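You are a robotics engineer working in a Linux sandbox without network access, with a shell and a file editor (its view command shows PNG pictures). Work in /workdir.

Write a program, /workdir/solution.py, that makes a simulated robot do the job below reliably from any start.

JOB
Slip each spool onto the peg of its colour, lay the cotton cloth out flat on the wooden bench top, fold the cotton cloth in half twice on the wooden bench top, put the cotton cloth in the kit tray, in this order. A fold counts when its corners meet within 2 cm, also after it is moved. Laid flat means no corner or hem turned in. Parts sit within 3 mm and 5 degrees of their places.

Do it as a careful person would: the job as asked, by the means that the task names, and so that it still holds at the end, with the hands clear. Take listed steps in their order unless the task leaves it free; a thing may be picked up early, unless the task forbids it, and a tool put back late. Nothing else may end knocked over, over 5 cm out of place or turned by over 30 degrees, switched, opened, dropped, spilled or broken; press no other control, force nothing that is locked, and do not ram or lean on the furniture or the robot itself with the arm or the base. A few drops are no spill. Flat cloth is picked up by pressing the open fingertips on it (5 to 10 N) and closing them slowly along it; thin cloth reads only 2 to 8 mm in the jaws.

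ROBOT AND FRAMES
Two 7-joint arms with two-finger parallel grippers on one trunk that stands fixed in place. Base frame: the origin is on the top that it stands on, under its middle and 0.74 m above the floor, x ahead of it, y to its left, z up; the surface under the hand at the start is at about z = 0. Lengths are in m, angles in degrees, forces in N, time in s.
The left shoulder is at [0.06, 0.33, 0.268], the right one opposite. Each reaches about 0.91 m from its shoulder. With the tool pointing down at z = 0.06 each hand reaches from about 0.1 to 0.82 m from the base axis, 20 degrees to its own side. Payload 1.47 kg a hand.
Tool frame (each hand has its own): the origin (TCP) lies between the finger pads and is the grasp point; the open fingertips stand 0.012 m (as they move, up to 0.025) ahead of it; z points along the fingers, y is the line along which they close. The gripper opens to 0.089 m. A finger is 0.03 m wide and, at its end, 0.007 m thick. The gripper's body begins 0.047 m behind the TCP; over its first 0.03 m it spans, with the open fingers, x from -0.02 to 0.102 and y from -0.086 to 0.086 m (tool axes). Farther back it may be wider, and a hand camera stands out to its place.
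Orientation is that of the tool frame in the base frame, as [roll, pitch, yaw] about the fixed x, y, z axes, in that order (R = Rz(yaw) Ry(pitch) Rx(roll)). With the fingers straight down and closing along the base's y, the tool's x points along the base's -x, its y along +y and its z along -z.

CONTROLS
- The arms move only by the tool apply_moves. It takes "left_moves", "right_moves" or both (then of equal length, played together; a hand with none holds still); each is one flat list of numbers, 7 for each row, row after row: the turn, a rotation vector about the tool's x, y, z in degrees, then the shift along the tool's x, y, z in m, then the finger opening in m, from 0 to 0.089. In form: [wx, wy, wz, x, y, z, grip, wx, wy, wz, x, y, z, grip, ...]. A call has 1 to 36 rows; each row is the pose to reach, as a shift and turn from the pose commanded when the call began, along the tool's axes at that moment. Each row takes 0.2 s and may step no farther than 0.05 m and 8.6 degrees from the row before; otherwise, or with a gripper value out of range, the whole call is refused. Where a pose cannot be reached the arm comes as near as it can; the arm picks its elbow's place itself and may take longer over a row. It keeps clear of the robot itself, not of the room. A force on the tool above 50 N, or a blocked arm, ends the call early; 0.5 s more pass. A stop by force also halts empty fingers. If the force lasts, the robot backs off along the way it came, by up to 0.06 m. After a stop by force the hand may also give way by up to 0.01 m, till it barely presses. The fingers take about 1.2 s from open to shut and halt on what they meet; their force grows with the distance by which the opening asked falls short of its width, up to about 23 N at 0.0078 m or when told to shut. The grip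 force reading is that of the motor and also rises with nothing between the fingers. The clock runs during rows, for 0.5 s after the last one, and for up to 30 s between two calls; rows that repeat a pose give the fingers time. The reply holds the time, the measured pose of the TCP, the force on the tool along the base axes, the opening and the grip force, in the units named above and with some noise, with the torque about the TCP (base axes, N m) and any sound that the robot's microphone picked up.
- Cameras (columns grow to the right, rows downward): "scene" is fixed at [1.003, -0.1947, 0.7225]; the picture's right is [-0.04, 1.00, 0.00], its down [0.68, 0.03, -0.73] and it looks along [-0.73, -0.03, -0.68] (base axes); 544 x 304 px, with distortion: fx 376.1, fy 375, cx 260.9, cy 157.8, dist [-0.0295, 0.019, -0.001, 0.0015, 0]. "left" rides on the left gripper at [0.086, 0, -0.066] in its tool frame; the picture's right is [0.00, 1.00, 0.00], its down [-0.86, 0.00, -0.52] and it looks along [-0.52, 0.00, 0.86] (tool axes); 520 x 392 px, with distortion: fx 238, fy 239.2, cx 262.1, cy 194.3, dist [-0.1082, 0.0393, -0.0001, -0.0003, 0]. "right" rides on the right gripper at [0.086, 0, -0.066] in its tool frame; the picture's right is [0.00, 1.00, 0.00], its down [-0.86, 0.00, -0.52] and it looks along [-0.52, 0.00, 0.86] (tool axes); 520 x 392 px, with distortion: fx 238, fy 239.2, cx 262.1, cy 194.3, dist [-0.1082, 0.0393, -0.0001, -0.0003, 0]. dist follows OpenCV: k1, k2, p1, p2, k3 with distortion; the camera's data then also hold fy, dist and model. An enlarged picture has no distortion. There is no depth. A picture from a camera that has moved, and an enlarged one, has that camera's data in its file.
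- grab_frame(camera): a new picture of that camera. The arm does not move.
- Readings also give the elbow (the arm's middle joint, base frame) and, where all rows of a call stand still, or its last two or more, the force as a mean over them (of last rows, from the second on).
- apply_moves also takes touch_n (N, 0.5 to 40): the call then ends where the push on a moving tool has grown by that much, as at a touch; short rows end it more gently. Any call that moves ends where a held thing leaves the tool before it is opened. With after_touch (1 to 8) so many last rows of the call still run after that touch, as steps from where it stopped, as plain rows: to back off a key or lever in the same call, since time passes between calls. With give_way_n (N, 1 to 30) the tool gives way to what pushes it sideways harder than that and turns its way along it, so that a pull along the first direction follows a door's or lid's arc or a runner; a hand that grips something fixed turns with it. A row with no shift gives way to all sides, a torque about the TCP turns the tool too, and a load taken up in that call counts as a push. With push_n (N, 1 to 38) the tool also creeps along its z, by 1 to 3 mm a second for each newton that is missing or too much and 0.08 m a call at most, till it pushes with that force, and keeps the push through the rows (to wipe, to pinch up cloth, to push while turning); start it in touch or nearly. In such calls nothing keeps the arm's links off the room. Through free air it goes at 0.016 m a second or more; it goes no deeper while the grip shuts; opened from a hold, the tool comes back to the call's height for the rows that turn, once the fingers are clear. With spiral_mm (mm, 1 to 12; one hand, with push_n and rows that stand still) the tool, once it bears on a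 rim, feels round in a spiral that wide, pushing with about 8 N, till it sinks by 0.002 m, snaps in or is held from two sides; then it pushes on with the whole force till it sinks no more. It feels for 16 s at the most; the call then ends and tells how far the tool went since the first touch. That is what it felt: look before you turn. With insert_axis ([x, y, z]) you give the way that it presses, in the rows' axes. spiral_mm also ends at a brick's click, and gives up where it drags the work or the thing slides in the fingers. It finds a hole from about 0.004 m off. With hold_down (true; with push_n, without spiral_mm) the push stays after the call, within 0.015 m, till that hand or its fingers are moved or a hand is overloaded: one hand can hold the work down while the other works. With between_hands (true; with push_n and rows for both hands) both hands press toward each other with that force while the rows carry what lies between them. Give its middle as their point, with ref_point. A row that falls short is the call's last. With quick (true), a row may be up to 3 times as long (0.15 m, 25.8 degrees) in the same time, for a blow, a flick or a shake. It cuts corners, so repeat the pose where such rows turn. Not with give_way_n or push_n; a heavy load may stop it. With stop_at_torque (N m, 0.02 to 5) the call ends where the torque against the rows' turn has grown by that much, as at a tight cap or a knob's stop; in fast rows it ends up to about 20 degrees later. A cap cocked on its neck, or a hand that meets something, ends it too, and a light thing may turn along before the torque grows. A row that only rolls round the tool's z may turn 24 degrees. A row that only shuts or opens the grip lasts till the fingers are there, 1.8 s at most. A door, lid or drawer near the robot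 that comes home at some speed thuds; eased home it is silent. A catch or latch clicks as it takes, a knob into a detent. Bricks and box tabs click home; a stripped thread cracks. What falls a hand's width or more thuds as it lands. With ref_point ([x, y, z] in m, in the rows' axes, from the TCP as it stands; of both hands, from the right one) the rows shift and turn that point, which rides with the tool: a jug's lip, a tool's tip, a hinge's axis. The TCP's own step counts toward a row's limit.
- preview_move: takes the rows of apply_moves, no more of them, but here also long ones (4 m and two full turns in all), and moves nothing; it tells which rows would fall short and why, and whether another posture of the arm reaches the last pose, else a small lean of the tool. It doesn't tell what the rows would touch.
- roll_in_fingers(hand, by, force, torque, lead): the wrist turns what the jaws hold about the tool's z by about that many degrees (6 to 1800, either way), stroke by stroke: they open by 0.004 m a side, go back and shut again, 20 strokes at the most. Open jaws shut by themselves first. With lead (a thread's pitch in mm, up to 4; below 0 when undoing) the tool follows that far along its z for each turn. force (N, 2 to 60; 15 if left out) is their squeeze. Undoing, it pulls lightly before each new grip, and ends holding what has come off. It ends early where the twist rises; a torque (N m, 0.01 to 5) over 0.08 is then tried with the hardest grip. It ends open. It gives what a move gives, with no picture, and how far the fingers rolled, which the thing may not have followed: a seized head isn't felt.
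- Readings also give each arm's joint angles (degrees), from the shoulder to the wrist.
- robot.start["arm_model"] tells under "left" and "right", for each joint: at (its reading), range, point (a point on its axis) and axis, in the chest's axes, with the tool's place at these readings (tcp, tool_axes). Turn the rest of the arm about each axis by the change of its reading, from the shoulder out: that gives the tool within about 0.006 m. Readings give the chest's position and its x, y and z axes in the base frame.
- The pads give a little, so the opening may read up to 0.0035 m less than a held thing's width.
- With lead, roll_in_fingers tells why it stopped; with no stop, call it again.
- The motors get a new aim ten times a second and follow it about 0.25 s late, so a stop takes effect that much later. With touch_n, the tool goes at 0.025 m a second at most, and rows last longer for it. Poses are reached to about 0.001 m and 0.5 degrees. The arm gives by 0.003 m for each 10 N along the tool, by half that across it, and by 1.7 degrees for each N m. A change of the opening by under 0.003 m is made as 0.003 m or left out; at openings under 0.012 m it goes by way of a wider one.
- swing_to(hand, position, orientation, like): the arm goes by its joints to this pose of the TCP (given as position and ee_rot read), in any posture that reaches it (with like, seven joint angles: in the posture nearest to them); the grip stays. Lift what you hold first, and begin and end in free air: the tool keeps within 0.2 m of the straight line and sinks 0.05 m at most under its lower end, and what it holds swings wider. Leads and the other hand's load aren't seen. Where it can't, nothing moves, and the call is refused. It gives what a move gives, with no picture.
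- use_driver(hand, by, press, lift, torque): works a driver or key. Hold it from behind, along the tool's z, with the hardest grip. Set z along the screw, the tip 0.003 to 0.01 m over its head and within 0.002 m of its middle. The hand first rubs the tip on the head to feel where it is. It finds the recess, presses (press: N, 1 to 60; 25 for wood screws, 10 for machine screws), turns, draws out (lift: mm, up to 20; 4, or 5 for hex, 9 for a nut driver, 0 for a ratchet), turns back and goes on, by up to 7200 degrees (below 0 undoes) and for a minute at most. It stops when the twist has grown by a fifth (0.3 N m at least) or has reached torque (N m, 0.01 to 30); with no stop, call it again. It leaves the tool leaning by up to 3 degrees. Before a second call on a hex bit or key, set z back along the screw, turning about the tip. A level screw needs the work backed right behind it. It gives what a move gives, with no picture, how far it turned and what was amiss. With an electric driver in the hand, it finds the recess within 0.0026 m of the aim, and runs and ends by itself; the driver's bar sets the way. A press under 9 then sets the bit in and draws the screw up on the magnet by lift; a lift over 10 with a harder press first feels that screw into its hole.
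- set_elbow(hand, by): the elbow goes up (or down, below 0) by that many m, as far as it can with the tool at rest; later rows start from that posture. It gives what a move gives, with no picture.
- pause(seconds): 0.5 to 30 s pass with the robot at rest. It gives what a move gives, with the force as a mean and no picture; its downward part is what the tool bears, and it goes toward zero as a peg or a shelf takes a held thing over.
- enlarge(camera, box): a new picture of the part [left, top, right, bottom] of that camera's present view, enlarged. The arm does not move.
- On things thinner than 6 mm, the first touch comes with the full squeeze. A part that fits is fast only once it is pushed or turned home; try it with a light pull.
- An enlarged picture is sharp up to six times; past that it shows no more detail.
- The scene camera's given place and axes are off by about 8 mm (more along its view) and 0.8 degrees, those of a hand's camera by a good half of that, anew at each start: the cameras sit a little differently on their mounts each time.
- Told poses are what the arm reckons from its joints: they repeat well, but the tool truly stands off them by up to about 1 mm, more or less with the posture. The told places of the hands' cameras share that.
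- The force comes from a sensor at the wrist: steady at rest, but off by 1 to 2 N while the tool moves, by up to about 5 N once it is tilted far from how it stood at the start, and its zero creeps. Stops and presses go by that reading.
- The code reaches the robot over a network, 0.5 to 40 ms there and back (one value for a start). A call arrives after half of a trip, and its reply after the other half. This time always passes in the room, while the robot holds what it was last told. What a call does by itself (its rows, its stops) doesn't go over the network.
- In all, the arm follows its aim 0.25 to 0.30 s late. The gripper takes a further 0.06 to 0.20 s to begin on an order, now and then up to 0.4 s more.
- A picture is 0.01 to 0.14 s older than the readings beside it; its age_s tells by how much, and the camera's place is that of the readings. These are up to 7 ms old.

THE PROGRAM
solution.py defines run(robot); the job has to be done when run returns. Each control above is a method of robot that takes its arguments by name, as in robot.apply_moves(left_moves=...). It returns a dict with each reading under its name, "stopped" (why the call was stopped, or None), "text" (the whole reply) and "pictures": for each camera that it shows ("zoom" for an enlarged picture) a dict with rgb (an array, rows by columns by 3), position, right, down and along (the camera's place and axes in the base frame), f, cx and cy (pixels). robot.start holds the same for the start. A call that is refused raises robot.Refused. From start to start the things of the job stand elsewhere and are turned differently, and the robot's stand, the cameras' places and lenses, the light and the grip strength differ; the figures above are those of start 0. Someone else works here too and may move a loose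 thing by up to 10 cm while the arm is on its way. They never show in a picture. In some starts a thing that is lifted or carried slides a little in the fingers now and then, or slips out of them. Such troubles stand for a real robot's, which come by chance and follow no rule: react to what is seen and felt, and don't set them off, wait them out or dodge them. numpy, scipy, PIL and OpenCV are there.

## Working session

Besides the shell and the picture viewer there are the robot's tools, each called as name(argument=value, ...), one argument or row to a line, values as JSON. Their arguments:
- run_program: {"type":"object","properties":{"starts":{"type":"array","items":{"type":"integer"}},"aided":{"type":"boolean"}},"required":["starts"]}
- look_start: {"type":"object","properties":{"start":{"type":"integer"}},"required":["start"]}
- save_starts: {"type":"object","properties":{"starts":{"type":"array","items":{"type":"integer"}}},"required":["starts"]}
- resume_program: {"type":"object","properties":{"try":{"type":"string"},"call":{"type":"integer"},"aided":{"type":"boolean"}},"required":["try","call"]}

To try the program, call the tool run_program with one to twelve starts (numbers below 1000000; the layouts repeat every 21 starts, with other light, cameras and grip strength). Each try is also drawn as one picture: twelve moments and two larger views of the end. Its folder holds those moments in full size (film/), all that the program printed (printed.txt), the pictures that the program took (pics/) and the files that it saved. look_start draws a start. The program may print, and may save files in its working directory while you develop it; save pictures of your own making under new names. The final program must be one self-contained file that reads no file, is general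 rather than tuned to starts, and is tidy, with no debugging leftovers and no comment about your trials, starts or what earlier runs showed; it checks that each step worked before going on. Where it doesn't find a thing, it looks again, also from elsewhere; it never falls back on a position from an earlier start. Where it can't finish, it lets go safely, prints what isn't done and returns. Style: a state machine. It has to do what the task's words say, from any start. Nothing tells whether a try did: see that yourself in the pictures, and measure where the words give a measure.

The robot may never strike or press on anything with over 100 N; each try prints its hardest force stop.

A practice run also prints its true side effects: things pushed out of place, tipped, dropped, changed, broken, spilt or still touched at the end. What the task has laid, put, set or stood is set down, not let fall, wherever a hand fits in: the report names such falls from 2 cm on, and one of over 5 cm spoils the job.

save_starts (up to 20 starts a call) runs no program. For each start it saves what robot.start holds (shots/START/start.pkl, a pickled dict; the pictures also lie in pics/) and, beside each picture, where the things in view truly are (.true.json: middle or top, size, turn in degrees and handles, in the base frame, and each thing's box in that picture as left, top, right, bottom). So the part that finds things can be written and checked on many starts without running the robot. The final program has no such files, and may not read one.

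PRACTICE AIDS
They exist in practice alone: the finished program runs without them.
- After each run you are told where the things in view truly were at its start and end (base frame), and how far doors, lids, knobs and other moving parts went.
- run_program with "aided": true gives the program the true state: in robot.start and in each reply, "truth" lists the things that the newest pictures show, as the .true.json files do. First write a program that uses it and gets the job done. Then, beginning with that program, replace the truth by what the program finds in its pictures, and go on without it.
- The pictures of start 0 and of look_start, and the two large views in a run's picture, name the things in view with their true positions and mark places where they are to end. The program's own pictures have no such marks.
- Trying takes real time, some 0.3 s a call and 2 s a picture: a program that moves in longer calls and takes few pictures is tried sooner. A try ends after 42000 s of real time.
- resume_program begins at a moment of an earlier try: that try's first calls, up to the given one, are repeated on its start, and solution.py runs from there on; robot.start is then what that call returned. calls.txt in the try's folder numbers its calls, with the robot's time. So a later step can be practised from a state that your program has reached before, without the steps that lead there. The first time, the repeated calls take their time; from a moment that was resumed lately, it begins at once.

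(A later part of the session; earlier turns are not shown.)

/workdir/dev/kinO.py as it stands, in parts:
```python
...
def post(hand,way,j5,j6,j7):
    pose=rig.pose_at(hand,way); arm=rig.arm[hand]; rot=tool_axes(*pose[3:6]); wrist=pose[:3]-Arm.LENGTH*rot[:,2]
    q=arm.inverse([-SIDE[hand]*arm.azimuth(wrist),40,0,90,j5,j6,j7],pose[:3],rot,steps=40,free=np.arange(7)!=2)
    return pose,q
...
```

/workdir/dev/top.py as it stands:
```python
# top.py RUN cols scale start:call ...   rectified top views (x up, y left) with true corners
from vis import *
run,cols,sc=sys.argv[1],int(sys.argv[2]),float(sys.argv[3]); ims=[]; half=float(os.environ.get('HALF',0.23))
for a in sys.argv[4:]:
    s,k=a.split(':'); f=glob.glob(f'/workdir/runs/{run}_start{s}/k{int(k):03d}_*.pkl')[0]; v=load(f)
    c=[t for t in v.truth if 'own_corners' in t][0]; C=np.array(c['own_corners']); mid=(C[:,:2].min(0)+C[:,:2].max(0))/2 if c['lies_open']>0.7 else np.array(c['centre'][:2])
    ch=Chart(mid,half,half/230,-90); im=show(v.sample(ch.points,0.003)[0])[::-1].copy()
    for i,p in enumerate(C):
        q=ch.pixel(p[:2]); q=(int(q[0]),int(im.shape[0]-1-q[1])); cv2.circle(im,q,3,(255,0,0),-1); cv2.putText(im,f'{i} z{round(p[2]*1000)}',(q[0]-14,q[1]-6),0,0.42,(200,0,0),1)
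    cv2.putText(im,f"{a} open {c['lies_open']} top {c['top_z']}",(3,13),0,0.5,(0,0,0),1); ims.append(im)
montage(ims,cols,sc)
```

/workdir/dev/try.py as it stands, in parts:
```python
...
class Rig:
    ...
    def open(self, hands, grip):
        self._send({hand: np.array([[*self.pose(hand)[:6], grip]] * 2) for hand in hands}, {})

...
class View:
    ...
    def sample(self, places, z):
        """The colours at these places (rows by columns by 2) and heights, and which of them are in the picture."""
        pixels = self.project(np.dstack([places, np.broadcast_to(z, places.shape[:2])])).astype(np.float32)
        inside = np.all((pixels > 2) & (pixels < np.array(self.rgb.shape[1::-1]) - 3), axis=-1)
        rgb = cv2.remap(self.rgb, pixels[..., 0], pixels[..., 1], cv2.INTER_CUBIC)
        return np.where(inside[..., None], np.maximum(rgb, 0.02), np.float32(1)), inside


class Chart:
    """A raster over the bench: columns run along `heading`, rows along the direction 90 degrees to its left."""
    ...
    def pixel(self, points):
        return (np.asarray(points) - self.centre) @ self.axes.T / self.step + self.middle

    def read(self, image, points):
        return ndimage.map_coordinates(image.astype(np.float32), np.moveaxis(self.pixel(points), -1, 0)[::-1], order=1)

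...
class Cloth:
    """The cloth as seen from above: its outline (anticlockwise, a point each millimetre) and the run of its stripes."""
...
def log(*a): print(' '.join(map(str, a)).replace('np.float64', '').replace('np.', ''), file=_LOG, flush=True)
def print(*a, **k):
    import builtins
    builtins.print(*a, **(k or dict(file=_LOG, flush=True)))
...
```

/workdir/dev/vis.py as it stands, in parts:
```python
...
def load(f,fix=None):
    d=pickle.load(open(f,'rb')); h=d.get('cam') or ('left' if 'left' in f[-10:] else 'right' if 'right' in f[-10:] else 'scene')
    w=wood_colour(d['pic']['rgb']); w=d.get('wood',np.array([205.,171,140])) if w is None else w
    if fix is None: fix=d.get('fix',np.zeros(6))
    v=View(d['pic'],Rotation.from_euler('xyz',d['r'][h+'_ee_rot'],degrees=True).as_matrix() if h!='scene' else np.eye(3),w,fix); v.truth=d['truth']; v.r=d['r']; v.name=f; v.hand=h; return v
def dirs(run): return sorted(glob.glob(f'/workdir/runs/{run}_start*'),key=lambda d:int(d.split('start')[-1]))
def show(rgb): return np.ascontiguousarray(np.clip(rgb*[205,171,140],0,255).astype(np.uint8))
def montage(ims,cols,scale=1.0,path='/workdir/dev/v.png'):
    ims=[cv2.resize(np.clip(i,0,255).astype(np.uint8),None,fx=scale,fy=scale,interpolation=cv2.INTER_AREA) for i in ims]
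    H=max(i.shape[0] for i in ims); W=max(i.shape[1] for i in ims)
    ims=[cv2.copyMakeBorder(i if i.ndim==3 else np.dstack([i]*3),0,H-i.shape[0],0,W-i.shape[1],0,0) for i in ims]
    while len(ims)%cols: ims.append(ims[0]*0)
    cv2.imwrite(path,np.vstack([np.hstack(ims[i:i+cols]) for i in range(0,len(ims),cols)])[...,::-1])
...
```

```bash
cd /workdir; cat > dev/chain.py <<'E'
import sys,glob,re,numpy as np
T=lambda l:np.array(eval(re.search(r'(\[\[.*?\]\])',l)[1]))
for run in sys.argv[1:]:
  for d in sorted(glob.glob(f'/workdir/runs/{run}_start*')):
    L=open(d+'/log.txt').read().split('\n'); last=''; out=[]
    for l in L:
        if l.startswith('STATE') and l.split()[1]!='inspect':
            last=l.split()[1]
            if last=='fold_once':
                C=pre; out=[f"diag {np.linalg.norm(C[0]-C[2]):.0f}/{np.linalg.norm(C[1]-C[3]):.0f} z{C[:,2].tolist()}".replace(', ',',')]
        if l.startswith('TRUE inspect'):
            pre=C=T(l)
            if not out: continue
            f=lambda v:','.join(f'{x:d}' for x in v)
            if l[12]=='1' :
                o=np.argsort(C[:,0]); r,fr=sorted(o[:2],key=lambda i:C[i,2]),sorted(o[2:],key=lambda i:C[i,2])
                if last=='fold_once': out.append(f"F1 r({f((C[r[1]]-C[r[0]])[:2])}) f({f((C[fr[1]]-C[fr[0]])[:2])})")
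            elif l[12]=='2' and last!='bring_out':
                o=np.argsort(C[:,2]); out.append(f"{dict(fold_twice='F2',turn_round='R',stow='S').get(last,last)} x({f(C[o,0]-C[o[0],0])[2:]}) y({f(C[o,1]-C[o[0],1])[2:]})"+(f" z{C[:,2].max()}" if C[:,2].max()>(24 if last=='stow' else 14) else ''))
                if last=='stow': break
    print(d.split('/')[-1].replace('start',''),' | '.join(out))
E
python3 dev/chain.py 041 042 043
```

```text
041_105 diag 506/496 z[4,1,1,3] | F1 r(-4,-5) f(-2,-1) | F2 x(-4,-5,-8) y(-4,-5,-1) | R x(4,4,6) y(3,4,1) | S x(-1,0,5) y(-1,-4,-5)
041_106 diag 506/492 z[1,9,1,1] | F1 r(-9,-3) f(-6,0) | F2 x(-8,7,3) y(-3,-6,-3) | R x(9,-7,-6) y(2,6,6) | S x(11,1,11) y(5,0,5)
041_107 diag 505/495 z[1,4,1,1] | F1 r(6,-1) f(-9,1) | F2 x(7,13,5) y(-1,2,3) | R x(-7,-13,-8) y(2,0,0) | S x(0,-12,-7) y(0,0,0)
041_108 diag 504/497 z[1,4,1,2] | F1 r(6,2) f(-6,-4) | F2 x(6,6,0) y(2,2,8) | R x(5,0,3) y(2,-1,-5) | S x(-3,-2,5) y(-2,2,2)
041_110 diag 501/494 z[1,1,1,1] | F1 r(4,-2) f(9,-2) | F2 x(-4,-5,0) y(2,2,2) | R x(4,5,-2) y(-2,-2,-1) | S x(-5,-3,-1) y(-5,-10,-6)
041_111 diag 506/496 z[1,6,2,8] | F1 r(7,0) f(8,-1) | F2 x(6,7,13) y(-3,-1,3) | R x(-5,-7,-15) y(2,1,1) | S x(-3,-1,-8) y(1,0,-4)
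041_112 diag 502/501 z[1,1,7,5] | F1 r(-1,-2) f(0,-1) | F2 x(-1,3,4) y(-2,-5,2) | R x(1,-4,-8) y(2,4,1) | S x(-3,-6,-5) y(3,1,-2)
041_113 diag 503/496 z[2,1,1,1] | F1 r(7,0) f(8,4) | F2 x(5,7,11) y(1,3,0) | R x(-5,-7,-15) y(-2,-4,-2) | S x(-1,-7,-9) y(1,4,2)
041_115 diag 502/494 z[1,1,1,1] | F1 r(-7,-2) f(-6,-4) | F2 x(-6,-2,-7) y(-3,-2,2) | R x(6,1,0) y(2,1,1) | S x(3,2,-2) y(6,5,6) z25
041_117 diag 503/494 z[1,7,1,4] | F1 r(7,-1) f(-4,0) | F2 x(4,6,0) y(-2,-1,2) | R x(-3,-6,-1) y(1,1,-1) | S x(-2,1,6) y(-2,-1,-2)
041_124 diag 503/492 z[1,4,1,1] | F1 r(8,4) f(-7,-3) | F2 x(-9,3,-2) y(-4,-2,1) | R x(9,-3,-1) y(3,2,0) | S x(-2,6,-1) y(0,-2,-3)
041_272 diag 507/499 z[1,10,1,1] | F1 r(-6,-2) f(-6,-1) | F2 x(-6,3,0) y(-2,-4,-1) | R x(6,-3,-2) y(1,3,2) | S x(-5,2,-4) y(-1,-1,-5)
042_109 diag 498/491 z[1,1,1,1] | F1 r(2,-1) f(-8,0) | F2 x(-2,-6,2) y(2,6,4) | R x(2,-3,4) y(-1,-3,-4) | S x(-2,-6,-2) y(-2,1,4)
042_114 diag 503/503 z[1,1,1,3] | F1 r(5,-3) f(5,1) | F2 x(2,4,6) y(-3,-1,1) | R x(-3,-12,-4) y(2,1,0) | S x(1,9,-1) y(1,4,-4)
042_116 
042_118 diag 500/502 z[1,1,7,1] | F1 r(-4,0) f(1,5) | F2 x(-4,-4,-3) y(0,0,4) | R x(3,3,1) y(-1,0,-3) | S x(3,1,7) y(-1,1,-5)
042_119 diag 505/500 z[1,1,1,1] | F1 r(-3,-2) f(-6,-3) | F2 x(-2,-1,-7) y(-2,3,6) | R x(2,1,5) y(2,-3,-4) | S x(5,5,7) y(5,1,4)
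042_120 diag 503/501 z[2,1,1,1] | F1 r(7,0) f(4,0) | F2 x(6,2,4) y(1,1,1) | R x(-6,-2,-9) y(-1,-1,-1) | S x(-3,-6,-5) y(0,1,-2)
042_121 diag 503/499 z[1,2,1,1] | F1 r(-4,-2) f(-4,-3) | F2 x(-4,-2,-7) y(-2,-6,0) | R x(4,2,6) y(2,6,2) | S x(1,2,6) y(1,-2,-6)
042_122 diag 506/497 z[1,4,1,1] | F1 r(5,4) f(-4,-1) | F2 x(4,2,-2) y(4,4,6) | R x(4,1,1) y(4,0,1) | S x(1,0,1) y(1,2,-1)
042_123 diag 506/494 z[1,11,1,1] | F1 r(5,2) f(-9,0) | F2 x(5,7,2) y(3,1,5) | R x(5,-2,0) y(2,1,0) | S x(-2,2,3) y(-2,0,-1)
042_129 diag 503/499 z[1,6,1,1] | F1 r(2,5) f(6,-1) | F2 x(-2,3,9) y(6,0,4) | R x(-3,3,-10) y(0,-6,-5) | S x(-7,-11,1) y(0,-5,3)
042_145 diag 506/493 z[1,4,1,1] | F1 r(7,3) f(-9,-2) | F2 x(7,3,-5) y(4,1,4) | R x(-7,-3,3) y(-3,-1,-3) | S x(4,3,9) y(-1,-1,-5)
042_293 diag 508/497 z[1,9,1,1] | F1 r(8,2) f(-7,-5) | F2 x(8,6,2) y(1,3,7) | R x(8,0,0) y(1,-2,-3) | S x(-7,0,-1) y(4,1,2) z29
043_126 diag 504/491 z[1,1,1,1] | F1 r(14,-1) f(8,1) | F2 x(-4,11,3) y(4,-3,2) | R x(4,-12,-7) y(-4,3,2) | S x(-6,6,0) y(-2,-1,-1)
043_127 diag 505/495 z[1,3,1,1] | F1 r(12,-2) f(10,-2) | F2 x(-9,-2,4) y(3,1,3) | R x(8,1,-9) y(-5,-1,0) | S x(-7,-5,-14) y(3,3,3)
043_128 diag 503/491 z[1,1,2,11] | F1 r(6,1) f(-19,1) | F2 x(-5,12,0) y(0,-1,3) | R x(5,-12,-3) y(1,2,1) | S x(-6,5,-4) y(-1,-1,-3)
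043_131 diag 501/491 z[1,7,3,6] | F1 r(9,4) f(4,-4) | F2 x(6,0,0) y(4,1,4) | R x(-5,-1,-5) y(-4,-1,-2) | S x(0,4,1) y(-3,-6,-5)
043_132 diag 503/491 z[2,13,5,1] | F1 r(9,6) f(7,-1) | F2 x(1,3,9) y(5,2,3) | R x(-1,-3,-10) y(-4,-2,-4) | S x(1,-1,-8) y(-3,0,-1)
043_133 diag 506/499 z[1,1,1,1] | F1 r(-8,0) f(6,4) | F2 x(8,4,-2) y(0,3,7) | R x(-7,-4,0) y(0,-2,-6) | S x(5,1,11) y(2,-1,-2)
043_134 diag 504/494 z[1,1,2,7] | F1 r(10,-1) f(8,-1) | F2 x(8,0,7) y(-2,-3,-2) | R x(-8,-1,-19) y(2,3,6) | S x(-34,-31,-28) y(192,186,188)
043_137 diag 503/491 z[1,13,1,1] | F1 r(10,-3) f(-12,4) | F2 x(-9,12,4) y(3,6,6) | R x(8,-14,-12) y(-4,-4,-4) | S x(2,21,25) y(0,-5,4)
043_138 diag 503/489 z[1,8,1,5] | F1 r(-8,-5) f(-7,2) | F2 x(-7,4,-3) y(-4,-5,-1) | R x(7,-4,0) y(4,6,2) | S x(6,8,-1) y(-1,-2,-8) z26
043_140 diag 506/497 z[1,1,1,1] | F1 r(5,2) f(-7,-1) | F2 x(-4,3,-3) y(-2,-1,3) | R x(4,-3,1) y(2,1,-1) | S x(2,-2,0) y(0,0,-1)
043_141 
043_150 diag 502/494 z[1,11,1,1] | F1 r(-1,-3) f(-3,7) | F2 x(-1,-3,-1) y(-3,2,-2) | R x(1,1,2) y(2,2,-2) | S x(-2,-1,-3) y(-1,-4,-5)
```

```bash
cd /workdir; cat > dev/f2.py <<'E'
import sys,glob,re,numpy as np
T=lambda l:np.array(eval(re.search(r'(\[\[.*?\]\])',l)[1]))
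for run in sys.argv[1:]:
  for d in sorted(glob.glob(f'/workdir/runs/{run}_start*')):
    L=open(d+'/log.txt').read().split('\n')
    front=next((float(l.split()[1])*1000 for l in L if l.startswith('FRONT')),None)
    for i,l in enumerate(L):
        if not l.startswith('DRAGGED'): continue
        seen,drag=eval('('+l[8:].replace('] ','],')+')')
        pre=T([x for x in L[:i] if x.startswith('TRUE inspect')][-1]); cl=[x for x in L[:i] if x.startswith('TRUE clamp')]
        c=eval([x for x in L[:i] if x.startswith('CLAMP (True')][-1][6:])
        k82=T(L[i+1]); post=T(next(x for x in L[i:] if x.startswith('TRUE inspect')))
        ld=next((x for x in L[i:i+12] if x.startswith('TRUE landed')),None)
        o=np.argsort(pre[:,0]); r=sorted(o[:2],key=lambda i:post[i,2]); f=sorted(o[2:],key=lambda i:post[i,2])
        side='right' if abs(c[1]['right'][1]-pre[f,1].mean())<50 else 'left'
        g=lambda C,ix,ref:','.join(str(int(round(C[k,0]-ref))) for k in ix)
        print(d.split('/')[-1].replace('start',''),side[0],'rear pre',g(pre,r,seen[0]),'k82',g(k82,r,seen[0]),'post',g(post,r,seen[0]),'drag',drag,'| front assumed',round(c[1][side][0]-front),'true',g(pre,f,front),'z',[int(pre[k,2]) for k in f],'clamped',g(T(cl[-1]),f,front) if cl else '', 'w',[int(w*1e4) for w,_ in c[2]],'| landed',g(T(ld),f,seen[0]) if ld else '','post',g(post,f,seen[0]),'err',round(post[f,0].mean()-post[r,0].mean(),1))
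E
python3 dev/f2.py 041 042 043
```

```text
041_105 r rear pre 2,-1 k82 2,-2 post 1,-3 drag -5.0 | front assumed 27 true 23,26 z [-3, -6] clamped 24,27 w [21, 28] | landed 4,-6 post -4,-7 err -4.5
041_106 r rear pre 4,-5 k82 4,-4 post 4,-4 drag 6.5 | front assumed 24 true 17,23 z [10, -4] clamped 17,23 w [19, 19] | landed 22,10 post 11,7 err 9.0
041_107 r rear pre -1,5 k82 9,16 post 9,16 drag 14.7 | front assumed 27 true 17,24 z [6, -8] clamped 16,25 w [25, 20] | landed 32,16 post 22,14 err 5.5
041_108 r rear pre -1,4 k82 2,8 post 2,8 drag 5.0 | front assumed 26 true 21,25 z [5, -8] clamped 22,27 w [23, 23] | landed 18,6 post 8,2 err 0.0
041_110 r rear pre 1,5 k82 1,4 post 0,4 drag 3.0 | front assumed 25 true 27,19 z [-5, -5] clamped 27,20 w [19, 19] | landed 7,9 post -1,4 err -0.5
041_111 r rear pre 0,7 k82 0,7 post 0,6 drag 8.5 | front assumed 26 true 28,18 z [1, -8] clamped 27,19 w [20, 20] | landed 14,16 post 7,13 err 7.0
041_112 r rear pre -2,-3 k82 4,3 post 4,3 drag 8.6 | front assumed 25 true 25,17 z [2, -15] clamped 24,24 w [23, 23] | landed 16,11 post 7,8 err 4.0
041_113 r rear pre -2,5 k82 -2,5 post -3,2 drag 5.1 | front assumed 29 true 27,19 z [-1, -1] clamped 27,18 w [25, 19] | landed 14,17 post 4,8 err 6.5
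041_115 r rear pre 4,-2 k82 11,5 post 11,5 drag 6.8 | front assumed 26 true 21,26 z [4, -7] clamped 20,27 w [23, 20] | landed 21,8 post 9,4 err -1.5
041_115 r rear pre 3,1 k82 4,2 post 3,1 drag 3.1 | front assumed 25 true 19,17 z [-11, -14] clamped 24,25 w [20, 20] | landed 12,5 post 1,0 err -1.5
041_117 r rear pre 0,6 k82 1,7 post 1,7 drag 5.4 | front assumed 24 true 22,24 z [8, -7] clamped 22,26 w [23, 23] | landed 16,5 post 5,1 err -1.0
041_124 r rear pre 6,-3 k82 8,-1 post 8,-1 drag 7.0 | front assumed 27 true 20,25 z [5, -7] clamped 20,26 w [23, 20] | landed 21,9 post 11,6 err 5.0
041_272 r rear pre 4,-2 k82 5,-1 post 5,-1 drag 5.1 | front assumed 26 true 20,25 z [11, -4] clamped 21,25 w [23, 20] | landed 17,6 post 8,5 err 4.5
042_109 r rear pre 3,2 k82 11,9 post 11,9 drag 10.6 | front assumed 26 true 26,19 z [-6, 0] clamped 26,18 w [26, 19] | landed 10,24 post 5,13 err -1.0
042_109 r rear pre -1,4 k82 -1,4 post -1,4 drag 0.0 | front assumed 26 true 24,23 z [3, -6] clamped 23,24 w [26, 26] | landed 7,0 post -2,-4 err -4.5
042_114 r rear pre 1,6 k82 1,6 post 1,3 drag 6.5 | front assumed 28 true 25,20 z [-7, -6] clamped 26,22 w [23, 23] | landed 14,14 post 5,7 err 4.0
042_114 r rear pre -1,8 k82 -1,8 post -1,5 drag 0.0 | front assumed 25 true 12,24 z [-1, -7] clamped 13,26 w [20, 20] | landed 12,5 post 8,-3 err 0.5
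042_118 r rear pre 5,1 k82 5,1 post 5,1 drag 1.9 | front assumed 26 true 24,12 z [0, -15] clamped 24,20 w [23, 20] | landed 10,7 post 1,2 err -1.5
042_119 r rear pre 2,-1 k82 4,1 post 3,1 drag 5.0 | front assumed 26 true 23,27 z [1, -6] clamped 22,29 w [23, 21] | landed 13,1 post 2,-4 err -3.0
042_120 r rear pre -2,6 k82 -1,6 post -1,5 drag 5.0 | front assumed 26 true 26,21 z [-4, -5] clamped 26,22 w [23, 20] | landed 10,9 post 1,3 err 0.0
042_121 r rear pre 3,-1 k82 4,0 post 4,0 drag 3.0 | front assumed 24 true 24,25 z [0, -7] clamped 23,27 w [23, 27] | landed 10,-1 post 2,-3 err -2.5
042_122 r rear pre -1,4 k82 1,6 post 1,5 drag 4.9 | front assumed 24 true 23,27 z [5, -6] clamped 23,27 w [23, 23] | landed 12,1 post 3,-1 err -2.0
042_123 r rear pre -3,2 k82 4,9 post 4,9 drag 8.6 | front assumed 26 true 18,25 z [13, -7] clamped 19,26 w [23, 21] | landed 23,9 post 11,6 err 2.0
042_129 r rear pre 0,3 k82 -1,1 post -7,-9 drag 4.7 | front assumed 26 true 27,19 z [2, -7] clamped 26,20 w [25, 25] | landed 9,10 post -4,2 err 7.0
042_145 r rear pre 0,7 k82 6,13 post 6,13 drag 9.7 | front assumed 24 true 20,28 z [5, -7] clamped 20,29 w [22, 25] | landed 19,4 post 9,1 err -4.5
042_293 r rear pre -1,7 k82 6,14 post 6,14 drag 10.2 | front assumed 27 true 19,26 z [10, -5] clamped 20,27 w [23, 19] | landed 22,9 post 12,8 err 0.0
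043_126 r rear pre -1,14 k82 -1,13 post -1,10 drag 3.0 | front assumed 23 true 24,16 z [4, 3] clamped 24,15 w [19, 19] | landed 2,5 post -5,2 err -6.0
043_127 r rear pre -3,9 k82 -3,9 post -3,6 drag 6.6 | front assumed 24 true 25,16 z [-1, -1] clamped 25,15 w [22, 19] | landed 13,14 post 4,10 err 5.5
043_128 r rear pre 3,-2 k82 4,-1 post 4,-1 drag 3.4 | front assumed 32 true 13,27 z [13, -10] clamped 16,30 w [23, 20] | landed 24,5 post 16,4 err 8.5
043_131 r rear pre 0,8 k82 0,8 post -1,5 drag 3.5 | front assumed 24 true 27,22 z [-2, -6] clamped 26,23 w [23, 19] | landed 5,3 post -1,-1 err -3.0
043_132 r rear pre -1,8 k82 -1,6 post -6,-5 drag 5.0 | front assumed 26 true 25,18 z [4, 1] clamped 24,16 w [21, 23] | landed 12,14 post -3,3 err 5.5
043_133 r rear pre -2,5 k82 10,18 post 10,18 drag 12.3 | front assumed 26 true 20,23 z [2, -7] clamped 19,25 w [23, 19] | landed 23,10 post 14,8 err -3.0
043_134 r rear pre 3,13 k82 3,13 post 3,11 drag 7.5 | front assumed 26 true 28,19 z [0, -1] clamped 27,19 w [26, 28] | landed 12,14 post 3,10 err -0.5
043_137 r rear pre 5,-4 k82 5,-4 post 5,-4 drag 5.0 | front assumed 30 true 13,23 z [13, -6] clamped 14,24 w [16, 19] | landed 25,10 post 17,9 err 12.5
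043_138 r rear pre 5,-2 k82 4,-3 post 4,-3 drag 10.2 | front assumed 25 true 21,26 z [10, -8] clamped 21,27 w [23, 20] | landed 18,6 post 8,1 err 4.0
043_140 r rear pre -1,-6 k82 2,-2 post 2,-2 drag 3.7 | front assumed 27 true 19,24 z [3, -7] clamped 18,25 w [23, 23] | landed 15,2 post 5,-1 err 2.0
043_150 r rear pre 3,2 k82 3,2 post 2,1 drag 1.1 | front assumed 23 true 23,23 z [-9, 12] clamped 25,24 w [23, 19] | landed 0,7 post -1,1 err -1.5
```

```bash
cd /workdir; for s in 137 128 126 134; do echo == $s; grep -E "^FRONT|^SEEN inspect[12]|^TRUE inspect[12]|^CLAMP" runs/043_start$s/log.txt | cut -c1-210; done; cd dev; HALF=0.21 python3 top.py 043 4 0.8 137:162 137:179 137:191 137:198 128:$(grep -E "^TRUE inspect1" ../runs/043_start128/log.txt | head -1 | awk '{print $4-1}') 128:$(grep -E "^TRUE inspect1" ../runs/043_start128/log.txt | tail -1 | awk '{print $4-1}') 134:195 134:204
```

```text
== 137
FRONT 0.6191
SEEN inspect1 area 0.487 cut 0 ('corners', [[618, -139], [608, 31], [259, 28], [254, -147]], 'sides', [365, 170, 349, 176], 'gaps', [7, 8, 1, 6]) -> bring_out
TRUE inspect1 call 192 [[250, -142, 3], [603, -131, 13], [615, -135, 4], [260, -145, 3]] open 0.5 top 0.015 spread [16, 365]
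SEEN inspect1 area 0.487 cut 0 ('corners', [[640, -137], [641, 36], [284, 31], [284, -142]], 'sides', [356, 173, 356, 173], 'gaps', [6, 12, 2, 4]) -> fold_twice
TRUE inspect1 call 199 [[280, -139, 3], [632, -131, 13], [642, -135, -6], [289, -143, 3]] open 0.52 top 0.023 spread [22, 362]
CLAMP (True, {'right': [649, -137], 'left': [641, 36]}, [(0.0016, 28.2), (0.0019, 27.9)])
SEEN inspect2 area 0.251 cut 0 ('corners', [[463, -144], [461, 38], [284, 33], [284, -141]], 'sides', [179, 182, 177, 174], 'gaps', [2, 2, 2, 2]) -> turn_round
TRUE inspect2 call 218 [[280, -140, 2], [301, -137, 3], [293, -137, 3], [289, -143, 1]] open 0.27 top 0.026 spread [8, 21]
SEEN inspect2 area 0.254 cut 0 ('corners', [[605, -151], [624, 23], [442, 42], [429, -137]], 'sides', [177, 176, 183, 180], 'gaps', [1, 3, 2, 1]) -> bring_out
TRUE inspect2 call 227 [[627, 19, 2], [605, 19, 3], [607, 19, 4], [619, 23, 1]] open 0.27 top 0.025 spread [9, 22]
SEEN inspect2 area 0.252 cut 0 ('corners', [[642, -145], [642, 31], [462, 34], [464, -147]], 'sides', [177, 175, 179, 181], 'gaps', [3, 3, 2, 1]) -> stow
TRUE inspect2 call 234 [[647, 27, -5], [627, 25, 3], [629, 25, 4], [640, 31, -3]] open 0.26 top 0.025 spread [8, 22]
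CLAMP (True, {'right': [642, -145], 'left': [642, 31]}, [(0.0029, 27.6), (0.0029, 10.8)])
SEEN inspect2 area 0.259 cut 0 ('corners', [[476, 208], [543, 384], [375, 445], [311, 275]], 'sides', [178, 188, 179, 182], 'gaps', [11, 2, 12, 3]) -> finish
TRUE inspect2 call 248 [[373, 432, 7], [394, 427, 18], [398, 436, 20], [375, 432, 9]] open 0.26 top 0.041 spread [10, 28]
== 128
FRONT 0.6194
SEEN inspect1 area 0.476 cut 0 ('corners', [[620, -134], [602, 28], [263, 32], [258, -148]], 'sides', [362, 163, 340, 180], 'gaps', [11, 1, 1, 6]) -> bring_out
TRUE inspect1 call 155 [[256, -145, 1], [262, -144, 1], [620, -126, 1], [601, -125, 13]] open 0.49 top 0.024 spread [22, 364]
SEEN inspect1 area 0.482 cut 0 ('corners', [[640, -134], [639, 39], [291, 37], [290, -138]], 'sides', [350, 172, 347, 175], 'gaps', [7, 4, 1, 3]) -> fold_twice
TRUE inspect1 call 162 [[288, -139, 2], [293, -138, 1], [646, -130, -10], [632, -127, 13]] open 0.49 top 0.013 spread [27, 358]
CLAMP (True, {'right': [651, -134], 'left': [639, 39]}, [(0.0024, 28.4), (0.002, 28.0)])
SEEN inspect2 area 0.248 cut 0 ('corners', [[470, -137], [465, 40], [291, 38], [291, -139]], 'sides', [178, 177, 174, 177], 'gaps', [1, 2, 1, 2]) -> turn_round
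TRUE inspect2 call 180 [[289, -139, 2], [294, -139, 1], [294, -136, 8], [306, -140, 3]] open 0.25 top 0.019 spread [8, 17]
SEEN inspect2 area 0.246 cut 0 ('corners', [[606, -148], [618, 29], [440, 38], [434, -138]], 'sides', [172, 178, 178, 176], 'gaps', [1, 2, 1, 1]) -> bring_out
TRUE inspect2 call 189 [[619, 27, 2], [614, 26, 1], [611, 27, 7], [602, 28, 3]] open 0.26 top 0.017 spread [7, 17]
SEEN inspect2 area 0.245 cut 0 ('corners', [[643, -143], [641, 35], [466, 32], [471, -144]], 'sides', [172, 177, 175, 176], 'gaps', [3, 2, 1, 1]) -> stow
TRUE inspect2 call 196 [[644, 32, -6], [640, 31, -5], [638, 31, 7], [630, 32, 3]] open 0.25 top 0.017 spread [9, 17]
CLAMP (True, {'right': [643, -143], 'left': [644, 35]}, [(0.0027, 27.0), (0.0032, 27.7)])
SEEN inspect2 area 0.254 cut 0 ('corners', [[537, 243], [553, 423], [377, 439], [358, 263]], 'sides', [180, 181, 178, 176], 'gaps', [1, 1, 2, 2]) -> finish
TRUE inspect2 call 210 [[378, 439, 8], [380, 437, 9], [384, 440, 7], [389, 439, 8]] open 0.26 top 0.025 spread [5, 11]
== 126
FRONT 0.6187
SEEN inspect1 area 0.5 cut 0 ('corners', [[610, -359], [607, -181], [250, -179], [248, -352]], 'sides', [363, 177, 357, 173], 'gaps', [4, 3, 1, 3]) -> bring_out
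TRUE inspect1 call 213 [[248, -353, 1], [604, -356, 3], [612, -355, 5], [262, -354, 2]] open 0.5 top 0.009 spread [14, 364]
SEEN inspect1 area 0.498 cut 0 ('corners', [[640, -360], [642, -184], [284, -174], [280, -347]], 'sides', [361, 176, 359, 173], 'gaps', [3, 2, 2, 3]) -> fold_twice
TRUE inspect1 call 220 [[279, -347, 1], [635, -358, 3], [643, -358, 4], [294, -349, 2]] open 0.51 top 0.009 spread [15, 364]
CLAMP (True, {'right': [642, -360], 'left': [642, -184]}, [(0.0019, 27.9), (0.0019, 28.2)])
SEEN inspect2 area 0.245 cut 0 ('corners', [[446, -352], [460, -174], [282, -172], [277, -347]], 'sides', [169, 179, 178, 175], 'gaps', [2, 4, 1, 4]) -> turn_round
TRUE inspect2 call 236 [[279, -347, 1], [282, -345, 3], [275, -343, 1], [290, -350, 1]] open 0.25 top 0.029 spread [6, 17]
SEEN inspect2 area 0.248 cut 0 ('corners', [[611, -363], [623, -188], [446, -178], [435, -355]], 'sides', [176, 176, 177, 178], 'gaps', [1, 4, 3, 2]) -> bring_out
TRUE inspect2 call 246 [[622, -190, 1], [615, -188, 3], [626, -194, 1], [610, -187, 1]] open 0.26 top 0.028 spread [6, 17]
SEEN inspect2 area 0.249 cut 0 ('corners', [[642, -359], [645, -184], [467, -183], [466, -362]], 'sides', [176, 175, 178, 179], 'gaps', [1, 6, 4, 2]) -> stow
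TRUE inspect2 call 253 [[641, -186, -6], [636, -185, 1], [647, -191, -1], [631, -184, 2]] open 0.26 top 0.028 spread [9, 18]
CLAMP (True, {'right': [642, -359], 'left': [645, -184]}, [(0.0033, 27.9), (0.0033, 27.5)])
SEEN inspect2 area 0.259 cut 0 ('corners', [[506, -53], [548, 126], [368, 165], [334, -10]], 'sides', [177, 184, 184, 178], 'gaps', [2, 2, 4, 2]) -> finish
TRUE inspect2 call 267 [[374, 160, 10], [374, 161, 8], [368, 159, 8], [380, 160, 8]] open 0.26 top 0.023 spread [6, 12]
== 134
FRONT 0.6189
SEEN inspect1 area 0.5 cut 0 ('corners', [[611, -147], [607, 29], [252, 32], [247, -144]], 'sides', [364, 176, 355, 175], 'gaps', [1, 3, 1, 7]) -> bring_out
TRUE inspect1 call 171 [[250, -141, 1], [605, -146, 1], [613, -147, 2], [260, -142, 8]] open 0.5 top 0.011 spread [12, 363]
SEEN inspect1 area 0.499 cut 0 ('corners', [[644, -145], [642, 30], [284, 34], [281, -140]], 'sides', [363, 175, 357, 175], 'gaps', [1, 3, 1, 7]) -> fold_twice
TRUE inspect1 call 178 [[284, -139, 1], [638, -145, -1], [647, -146, 0], [294, -140, 8]] open 0.53 top 0.01 spread [12, 363]
CLAMP (True, {'right': [645, -145], 'left': [642, 30]}, [(0.0026, 19.6), (0.0029, 19.6)])
SEEN inspect2 area 0.247 cut 0 ('corners', [[456, -147], [463, 33], [286, 34], [282, -140]], 'sides', [175, 180, 177, 174], 'gaps', [1, 3, 2, 3]) -> turn_round
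TRUE inspect2 call 196 [[284, -139, 1], [291, -141, 9], [284, -142, 3], [292, -141, 2]] open 0.27 top 0.028 spread [7, 11]
SEEN inspect2 area 0.25 cut 0 ('corners', [[616, -156], [625, 21], [444, 27], [441, -150]], 'sides', [175, 177, 181, 177], 'gaps', [3, 4, 2, 1]) -> bring_out
TRUE inspect2 call 205 [[623, 16, 1], [604, 22, 7], [622, 19, 3], [615, 18, 2]] open 0.27 top 0.024 spread [7, 21]
SEEN inspect2 area 0.247 cut 0 ('corners', [[640, -153], [643, 24], [465, 24], [467, -154]], 'sides', [173, 177, 178, 177], 'gaps', [1, 2, 2, 2]) -> stow
TRUE inspect2 call 212 [[642, 18, -8], [625, 24, 6], [643, 21, 2], [635, 20, 2]] open 0.26 top 0.024 spread [10, 23]
CLAMP (True, {'right': [643, -153], 'left': [643, 24]}, [(0.0035, 20.1), (0.0035, 20.0)])
SEEN inspect2 area 0.248 cut 0 ('corners', [[403, 205], [455, 379], [301, 437], [232, 267]], 'sides', [182, 182, 164, 183], 'gaps', [5, 9, 2, 4]) -> finish
TRUE inspect2 call 226 [[304, 428, 8], [335, 242, 7], [301, 434, 7], [307, 430, 8]] open 0.25 top 0.031 spread [7, 195]
```

View /workdir/dev/v.png

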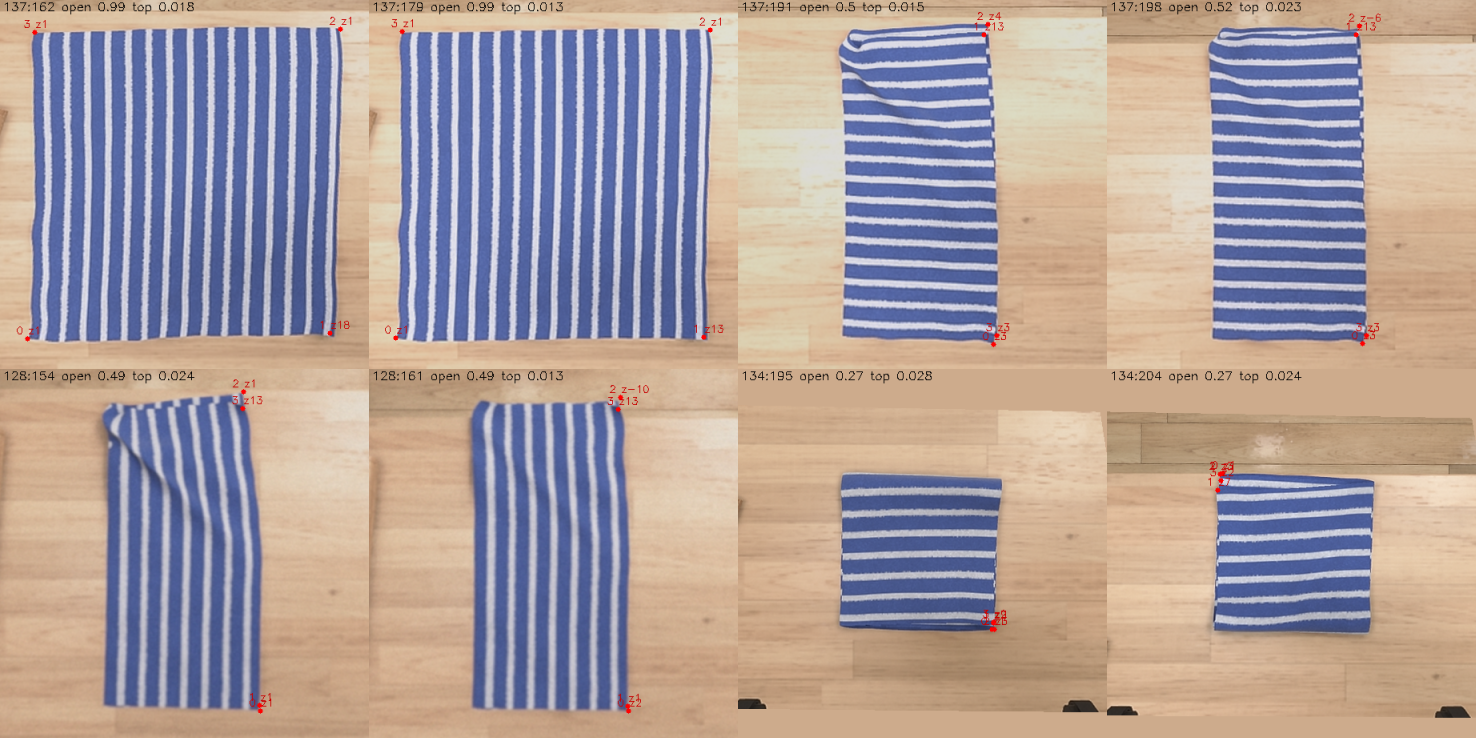

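```bash
cd /workdir/dev; cat > land.py <<'E'
from vis import *
import re
T=lambda l:np.array(eval(re.search(r'(\[\[.*?\]\])',l)[1]))
ims=[]
for run in sys.argv[1:]:
  for d in dirs(run):
    L=open(d+'/log.txt').read().split('\n')
    for i,l in enumerate(L):
        if not l.startswith('DRAGGED'): continue
        seen,drag=eval('('+l[8:].replace('] ','],')+')'); seen=np.array(seen)/1000
        k=int(L[i+1].split()[3]); f=glob.glob(f'{d}/k{k:03d}_fold_twice_right.pkl')
        if not f: continue
        v=load(f[0]); C=T(L[i+1]); r=C[np.argsort(C[:,2])[:2]]
        c=Cloth(v,seen,0.075); o=c.outline[~c.cut]-seen
        out=[]
        for lo,hi in ((0.012,0.03),(0.012,0.05)):
            p=o[(o[:,1]>lo)&(o[:,1]<hi)&(np.abs(o[:,0])<0.03)]
            out.append(round(np.median(p[:,0])*1000-(r[:,0].min()-seen[0]*1000),1) if len(p) else None)
        print(d.split('/')[-1],'true',(r[:,0]-seen[0]*1000).round().tolist(),'old',drag,'err',round(drag-(r[:,0].min()-seen[0]*1000),1),'new err',out)
        ch=Chart(seen,0.06,0.0005,-90); im=show(v.sample(ch.points,0.003)[0])[::-1].copy()
        for p in r: q=ch.pixel(p[:2]/1000); cv2.circle(im,(int(q[0]),int(im.shape[0]-1-q[1])),2,(255,0,0),-1)
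        for p in c.outline[::3]: q=ch.pixel(p); cv2.circle(im,(int(q[0]),int(im.shape[0]-1-q[1])),0,(0,255,0),-1)
        cv2.putText(im,d[-3:],(3,230),0,0.5,(0,0,0),1); ims.append(im)
montage(ims[-24:],6,1.0)
E
python3 land.py 041 042 043
```

```text
041_start105 true [2.0, -2.0] old -5.0 err -3.0 new err [np.float64(0.0), np.float64(-1.1)]
041_start106 true [4.0, -4.0] old 6.5 err 10.5 new err [np.float64(13.1), np.float64(15.0)]
041_start107 true [9.0, 16.0] old 14.7 err 5.7 new err [np.float64(1.0), np.float64(-1.0)]
041_start108 true [2.0, 8.0] old 5.0 err 3.0 new err [np.float64(3.2), np.float64(3.3)]
041_start110 true [4.0, 1.0] old 3.0 err 2.0 new err [np.float64(20.4), np.float64(21.2)]
041_start111 true [0.0, 7.0] old 8.5 err 8.5 new err [np.float64(7.8), np.float64(7.4)]
041_start112 true [4.0, 3.0] old 8.6 err 5.6 new err [np.float64(6.0), np.float64(6.4)]
041_start113 true [-2.0, 5.0] old 5.1 err 7.1 new err [np.float64(10.1), np.float64(11.3)]
041_start115 true [11.0, 5.0] old 6.8 err 1.8 new err [np.float64(2.5), np.float64(2.0)]
041_start115 true [4.0, 2.0] old 3.1 err 1.1 new err [np.float64(-6.1), np.float64(-4.4)]
041_start117 true [1.0, 7.0] old 5.4 err 4.4 new err [np.float64(4.2), np.float64(4.0)]
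041_start124 true [-1.0, 8.0] old 7.0 err 8.0 new err [np.float64(8.0), np.float64(8.0)]
041_start272 true [-1.0, 5.0] old 5.1 err 6.1 new err [np.float64(14.0), np.float64(14.9)]
042_start109 true [11.0, 9.0] old 10.6 err 1.6 new err [np.float64(-0.7), np.float64(-1.0)]
042_start109 true [4.0, -1.0] old 0.0 err 1.0 new err [np.float64(-1.0), np.float64(-1.0)]
042_start114 true [1.0, 6.0] old 6.5 err 5.5 new err [np.float64(4.1), np.float64(4.0)]
042_start114 true [-1.0, 8.0] old 0.0 err 1.0 new err [np.float64(3.0), np.float64(4.6)]
042_start118 true [5.0, 1.0] old 1.9 err 0.9 new err [np.float64(-1.3), np.float64(-1.0)]
042_start119 true [4.0, 1.0] old 5.0 err 4.0 new err [np.float64(4.0), np.float64(4.0)]
042_start120 true [-1.0, 6.0] old 5.0 err 6.0 new err [np.float64(3.6), np.float64(3.0)]
042_start121 true [4.0, 0.0] old 3.0 err 3.0 new err [np.float64(4.0), np.float64(4.0)]
042_start122 true [1.0, 6.0] old 4.9 err 3.9 new err [np.float64(10.6), np.float64(10.0)]
042_start123 true [4.0, 9.0] old 8.6 err 4.6 new err [np.float64(6.0), np.float64(6.0)]
042_start129 true [-1.0, 1.0] old 4.7 err 5.7 new err [np.float64(4.0), np.float64(2.0)]
042_start145 true [6.0, 13.0] old 9.7 err 3.7 new err [np.float64(4.9), np.float64(4.3)]
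042_start293 true [6.0, 14.0] old 10.2 err 4.2 new err [np.float64(6.0), np.float64(6.0)]
043_start126 true [-1.0, 13.0] old 3.0 err 4.0 new err [np.float64(5.1), np.float64(7.0)]
043_start127 true [9.0, -3.0] old 6.6 err 9.6 new err [np.float64(9.0), np.float64(8.1)]
043_start128 true [-1.0, 4.0] old 3.4 err 4.4 new err [np.float64(3.9), np.float64(4.0)]
043_start131 true [0.0, 8.0] old 3.5 err 3.5 new err [np.float64(3.1), np.float64(3.3)]
043_start132 true [-1.0, 6.0] old 5.0 err 6.0 new err [np.float64(-5.0), np.float64(-1.6)]
043_start133 true [18.0, 10.0] old 12.3 err 2.3 new err [np.float64(3.9), np.float64(4.0)]
043_start134 true [3.0, 13.0] old 7.5 err 4.5 new err [np.float64(2.0), np.float64(2.0)]
043_start137 true [-4.0, 5.0] old 5.0 err 9.0 new err [np.float64(24.3), np.float64(22.9)]
043_start138 true [4.0, -3.0] old 10.2 err 13.2 new err [np.float64(12.6), np.float64(12.0)]
043_start140 true [-2.0, 2.0] old 3.7 err 5.7 new err [np.float64(6.0), np.float64(6.0)]
043_start150 true [3.0, 2.0] old 1.1 err -0.9 new err [np.float64(-0.1), np.float64(-1.0)]
```

View /workdir/dev/v.png

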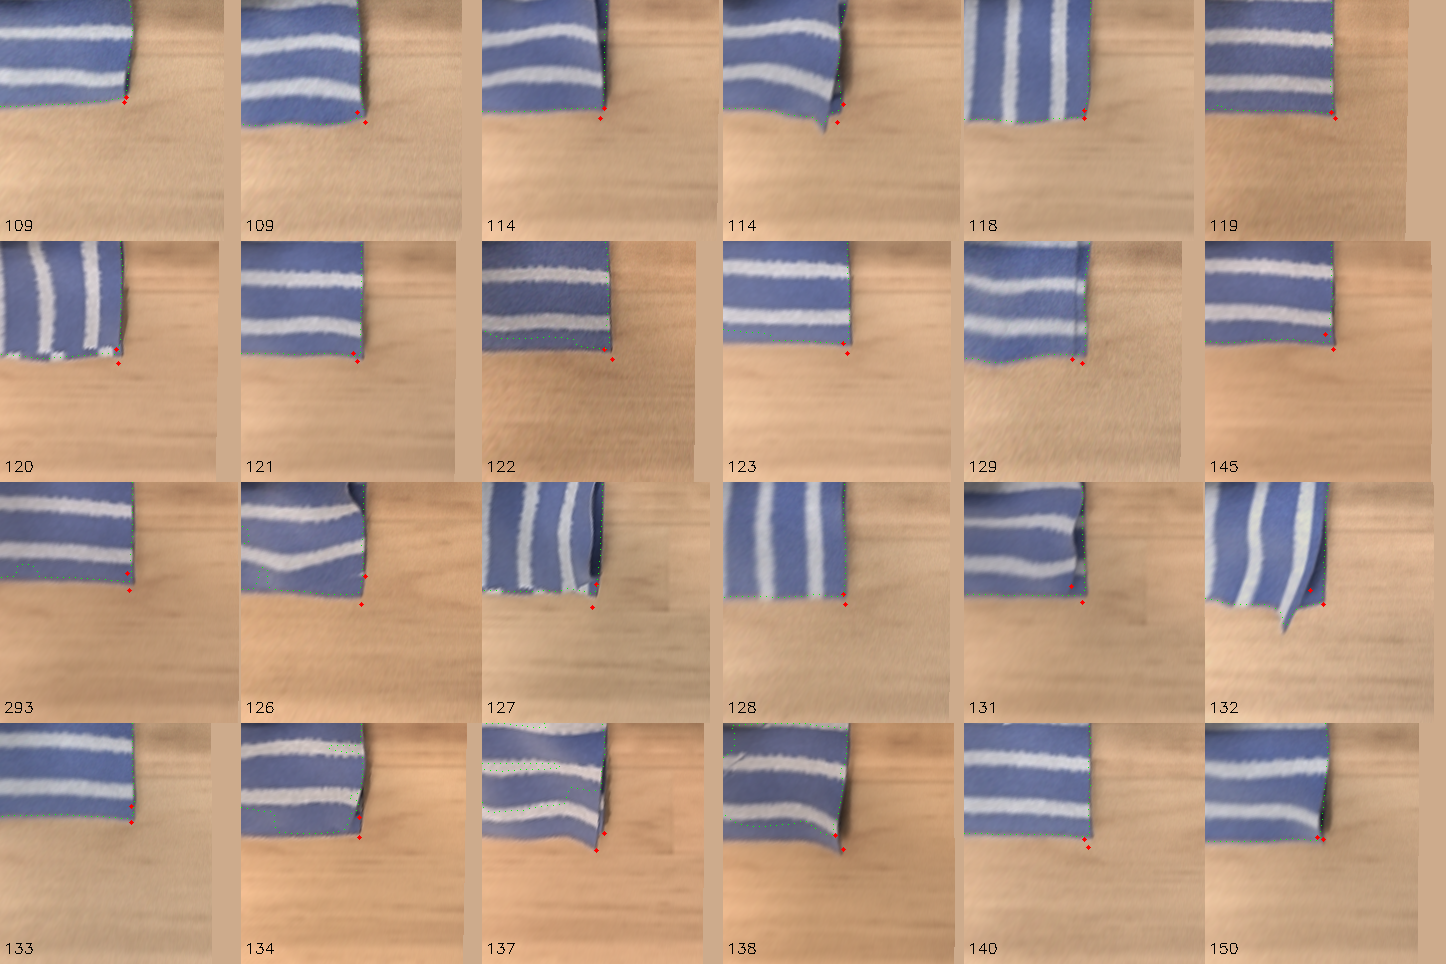

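```bash
cd /workdir/dev; cat > land.py <<'E'
from vis import *
import re
T=lambda l:np.array(eval(re.search(r'(\[\[.*?\]\])',l)[1]))
E=[]
for run in sys.argv[1:]:
  for d in dirs(run):
    L=open(d+'/log.txt').read().split('\n')
    for i,l in enumerate(L):
        if not l.startswith('DRAGGED'): continue
        seen,drag=eval('('+l[8:].replace('] ','],')+')'); seen=np.array(seen)/1000
        k=int(L[i+1].split()[3]); f=glob.glob(f'{d}/k{k:03d}_fold_twice_right.pkl')
        if not f: continue
        v=load(f[0]); C=T(L[i+1]); r=C[np.argsort(C[:,2])[:2]]; out=[]
        for z,th in ((0.003,0.25),(0.0,0.25),(0.0,0.4)):
            chart=Chart(seen+[0.008,0.02],[0.022,0.012],0.001); rgb=v.sample(chart.points,z)[0]
            cov=(np.log(rgb[...,2]/rgb[...,0])>th).mean(0)>0.4
            out.append(round(chart.points[0,cov.argmax(),0]*1000-r[:,0].min(),1))
        E.append(out+[drag-(r[:,0].min()-seen[0]*1000),seen[0]*1000-T([x for x in L[:i] if x.startswith('TRUE inspect')][-1])[:,0].min()])
        print(d.split('/')[-1],np.round(E[-1],1),'step',np.ptp(r[:,0]),(v.position-[*seen,0]).round(3),(v.fix[:3]*1000).round() if hasattr(v,'fix') else '')
E=np.array(E); print(E.mean(0),E.std(0))
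E
python3 land.py 041 042 043
```

```text
041_start105 [-1. -6. -5. -3.  1.] step 4 [ 0.145 -0.083  0.096] 
041_start106 [ 8.   3.   4.  10.5  5. ] step 8 [ 0.149 -0.084  0.094] 
041_start107 [ 0.  -4.  -3.   5.7  1. ] step 7 [ 0.147 -0.076  0.088] 
041_start108 [ 3. -2. -1.  3.  1.] step 6 [ 0.146 -0.068  0.091] 
041_start110 [ 3. -1.  0.  2. -1.] step 3 [ 0.141 -0.073  0.092] 
041_start111 [7.  2.  3.  8.5 0. ] step 7 [ 0.145 -0.078  0.086] 
041_start112 [5.  0.  1.  5.6 3. ] step 1 [ 0.143 -0.066  0.086] 
041_start113 [5.  0.  1.  7.1 2. ] step 7 [ 0.152 -0.077  0.093] 
041_start115 [ 2.  -2.  -2.   1.8  2. ] step 6 [ 0.144 -0.077  0.095] 
041_start115 [ -7.  -11.  -10.    1.1  -1. ] step 2 [ 0.143 -0.078  0.094] 
041_start117 [4.  0.  0.  4.4 0. ] step 6 [ 0.136 -0.071  0.089] 
041_start124 [ 3. -1.  0.  8.  3.] step 9 [ 0.15  -0.081  0.096] 
041_start272 [8.  3.  4.  6.1 2. ] step 6 [ 0.142 -0.073  0.09 ] 
042_start109 [-1.  -5.  -4.   1.6 -2. ] step 2 [ 0.138 -0.075  0.091] 
042_start109 [-1. -6. -5.  1.  1.] step 5 [ 0.138 -0.073  0.091] 
042_start114 [ 4.  -1.   0.   5.5 -1. ] step 5 [ 0.146 -0.083  0.096] 
042_start114 [ 2. -2. -1.  1.  1.] step 9 [ 0.143 -0.083  0.095] 
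042_start118 [-2.  -6.  -5.   0.9 -1. ] step 4 [ 0.142 -0.078  0.093] 
042_start119 [ 3. -1. -1.  4.  1.] step 3 [ 0.137 -0.065  0.09 ] 
042_start120 [ 3. -1. -1.  6.  2.] step 7 [ 0.142 -0.074  0.094] 
042_start121 [ 3. -2. -1.  3.  1.] step 4 [ 0.134 -0.071  0.087] 
042_start122 [5.  0.  1.  3.9 1. ] step 5 [ 0.145 -0.07   0.089] 
042_start123 [5.  1.  2.  4.6 3. ] step 5 [ 0.143 -0.078  0.094] 
042_start129 [ 3.  -2.  -1.   5.7  0. ] step 2 [ 0.142 -0.071  0.087] 
042_start145 [4.  0.  0.  3.7 0. ] step 7 [ 0.137 -0.077  0.095] 
042_start293 [5.  0.  1.  4.2 1. ] step 8 [ 0.142 -0.079  0.088] 
043_start126 [ 4. -1.  0.  4.  1.] step 14 [ 0.144 -0.084  0.094] 
043_start127 [8.  4.  5.  9.6 3. ] step 12 [ 0.144 -0.077  0.094] 
043_start128 [ 3.  -2.  -1.   4.4  2. ] step 5 [ 0.148 -0.079  0.096] 
043_start131 [ 3.  -2.  -1.   3.5  0. ] step 8 [ 0.146 -0.082  0.094] 
043_start132 [-3. -8. -6.  6.  1.] step 7 [ 0.14  -0.077  0.092] 
043_start133 [ 3.  -1.   0.   2.3  2. ] step 8 [ 0.141 -0.067  0.092] 
043_start134 [ 1.  -3.  -2.   4.5 -3. ] step 10 [ 0.139 -0.078  0.092] 
043_start137 [7. 3. 3. 9. 4.] step 9 [ 0.147 -0.074  0.093] 
043_start138 [ 5.   0.   1.  13.2  2. ] step 7 [ 0.143 -0.08   0.095] 
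043_start140 [6.  1.  2.  5.7 6. ] step 4 [ 0.148 -0.086  0.094] 
043_start150 [-1.  -6.  -5.  -0.9 -2. ] step 1 [ 0.142 -0.071  0.091] 
[ 2.946 -1.595 -0.73   4.519  1.108] [3.221 3.158 3.055 3.183 1.857]
```

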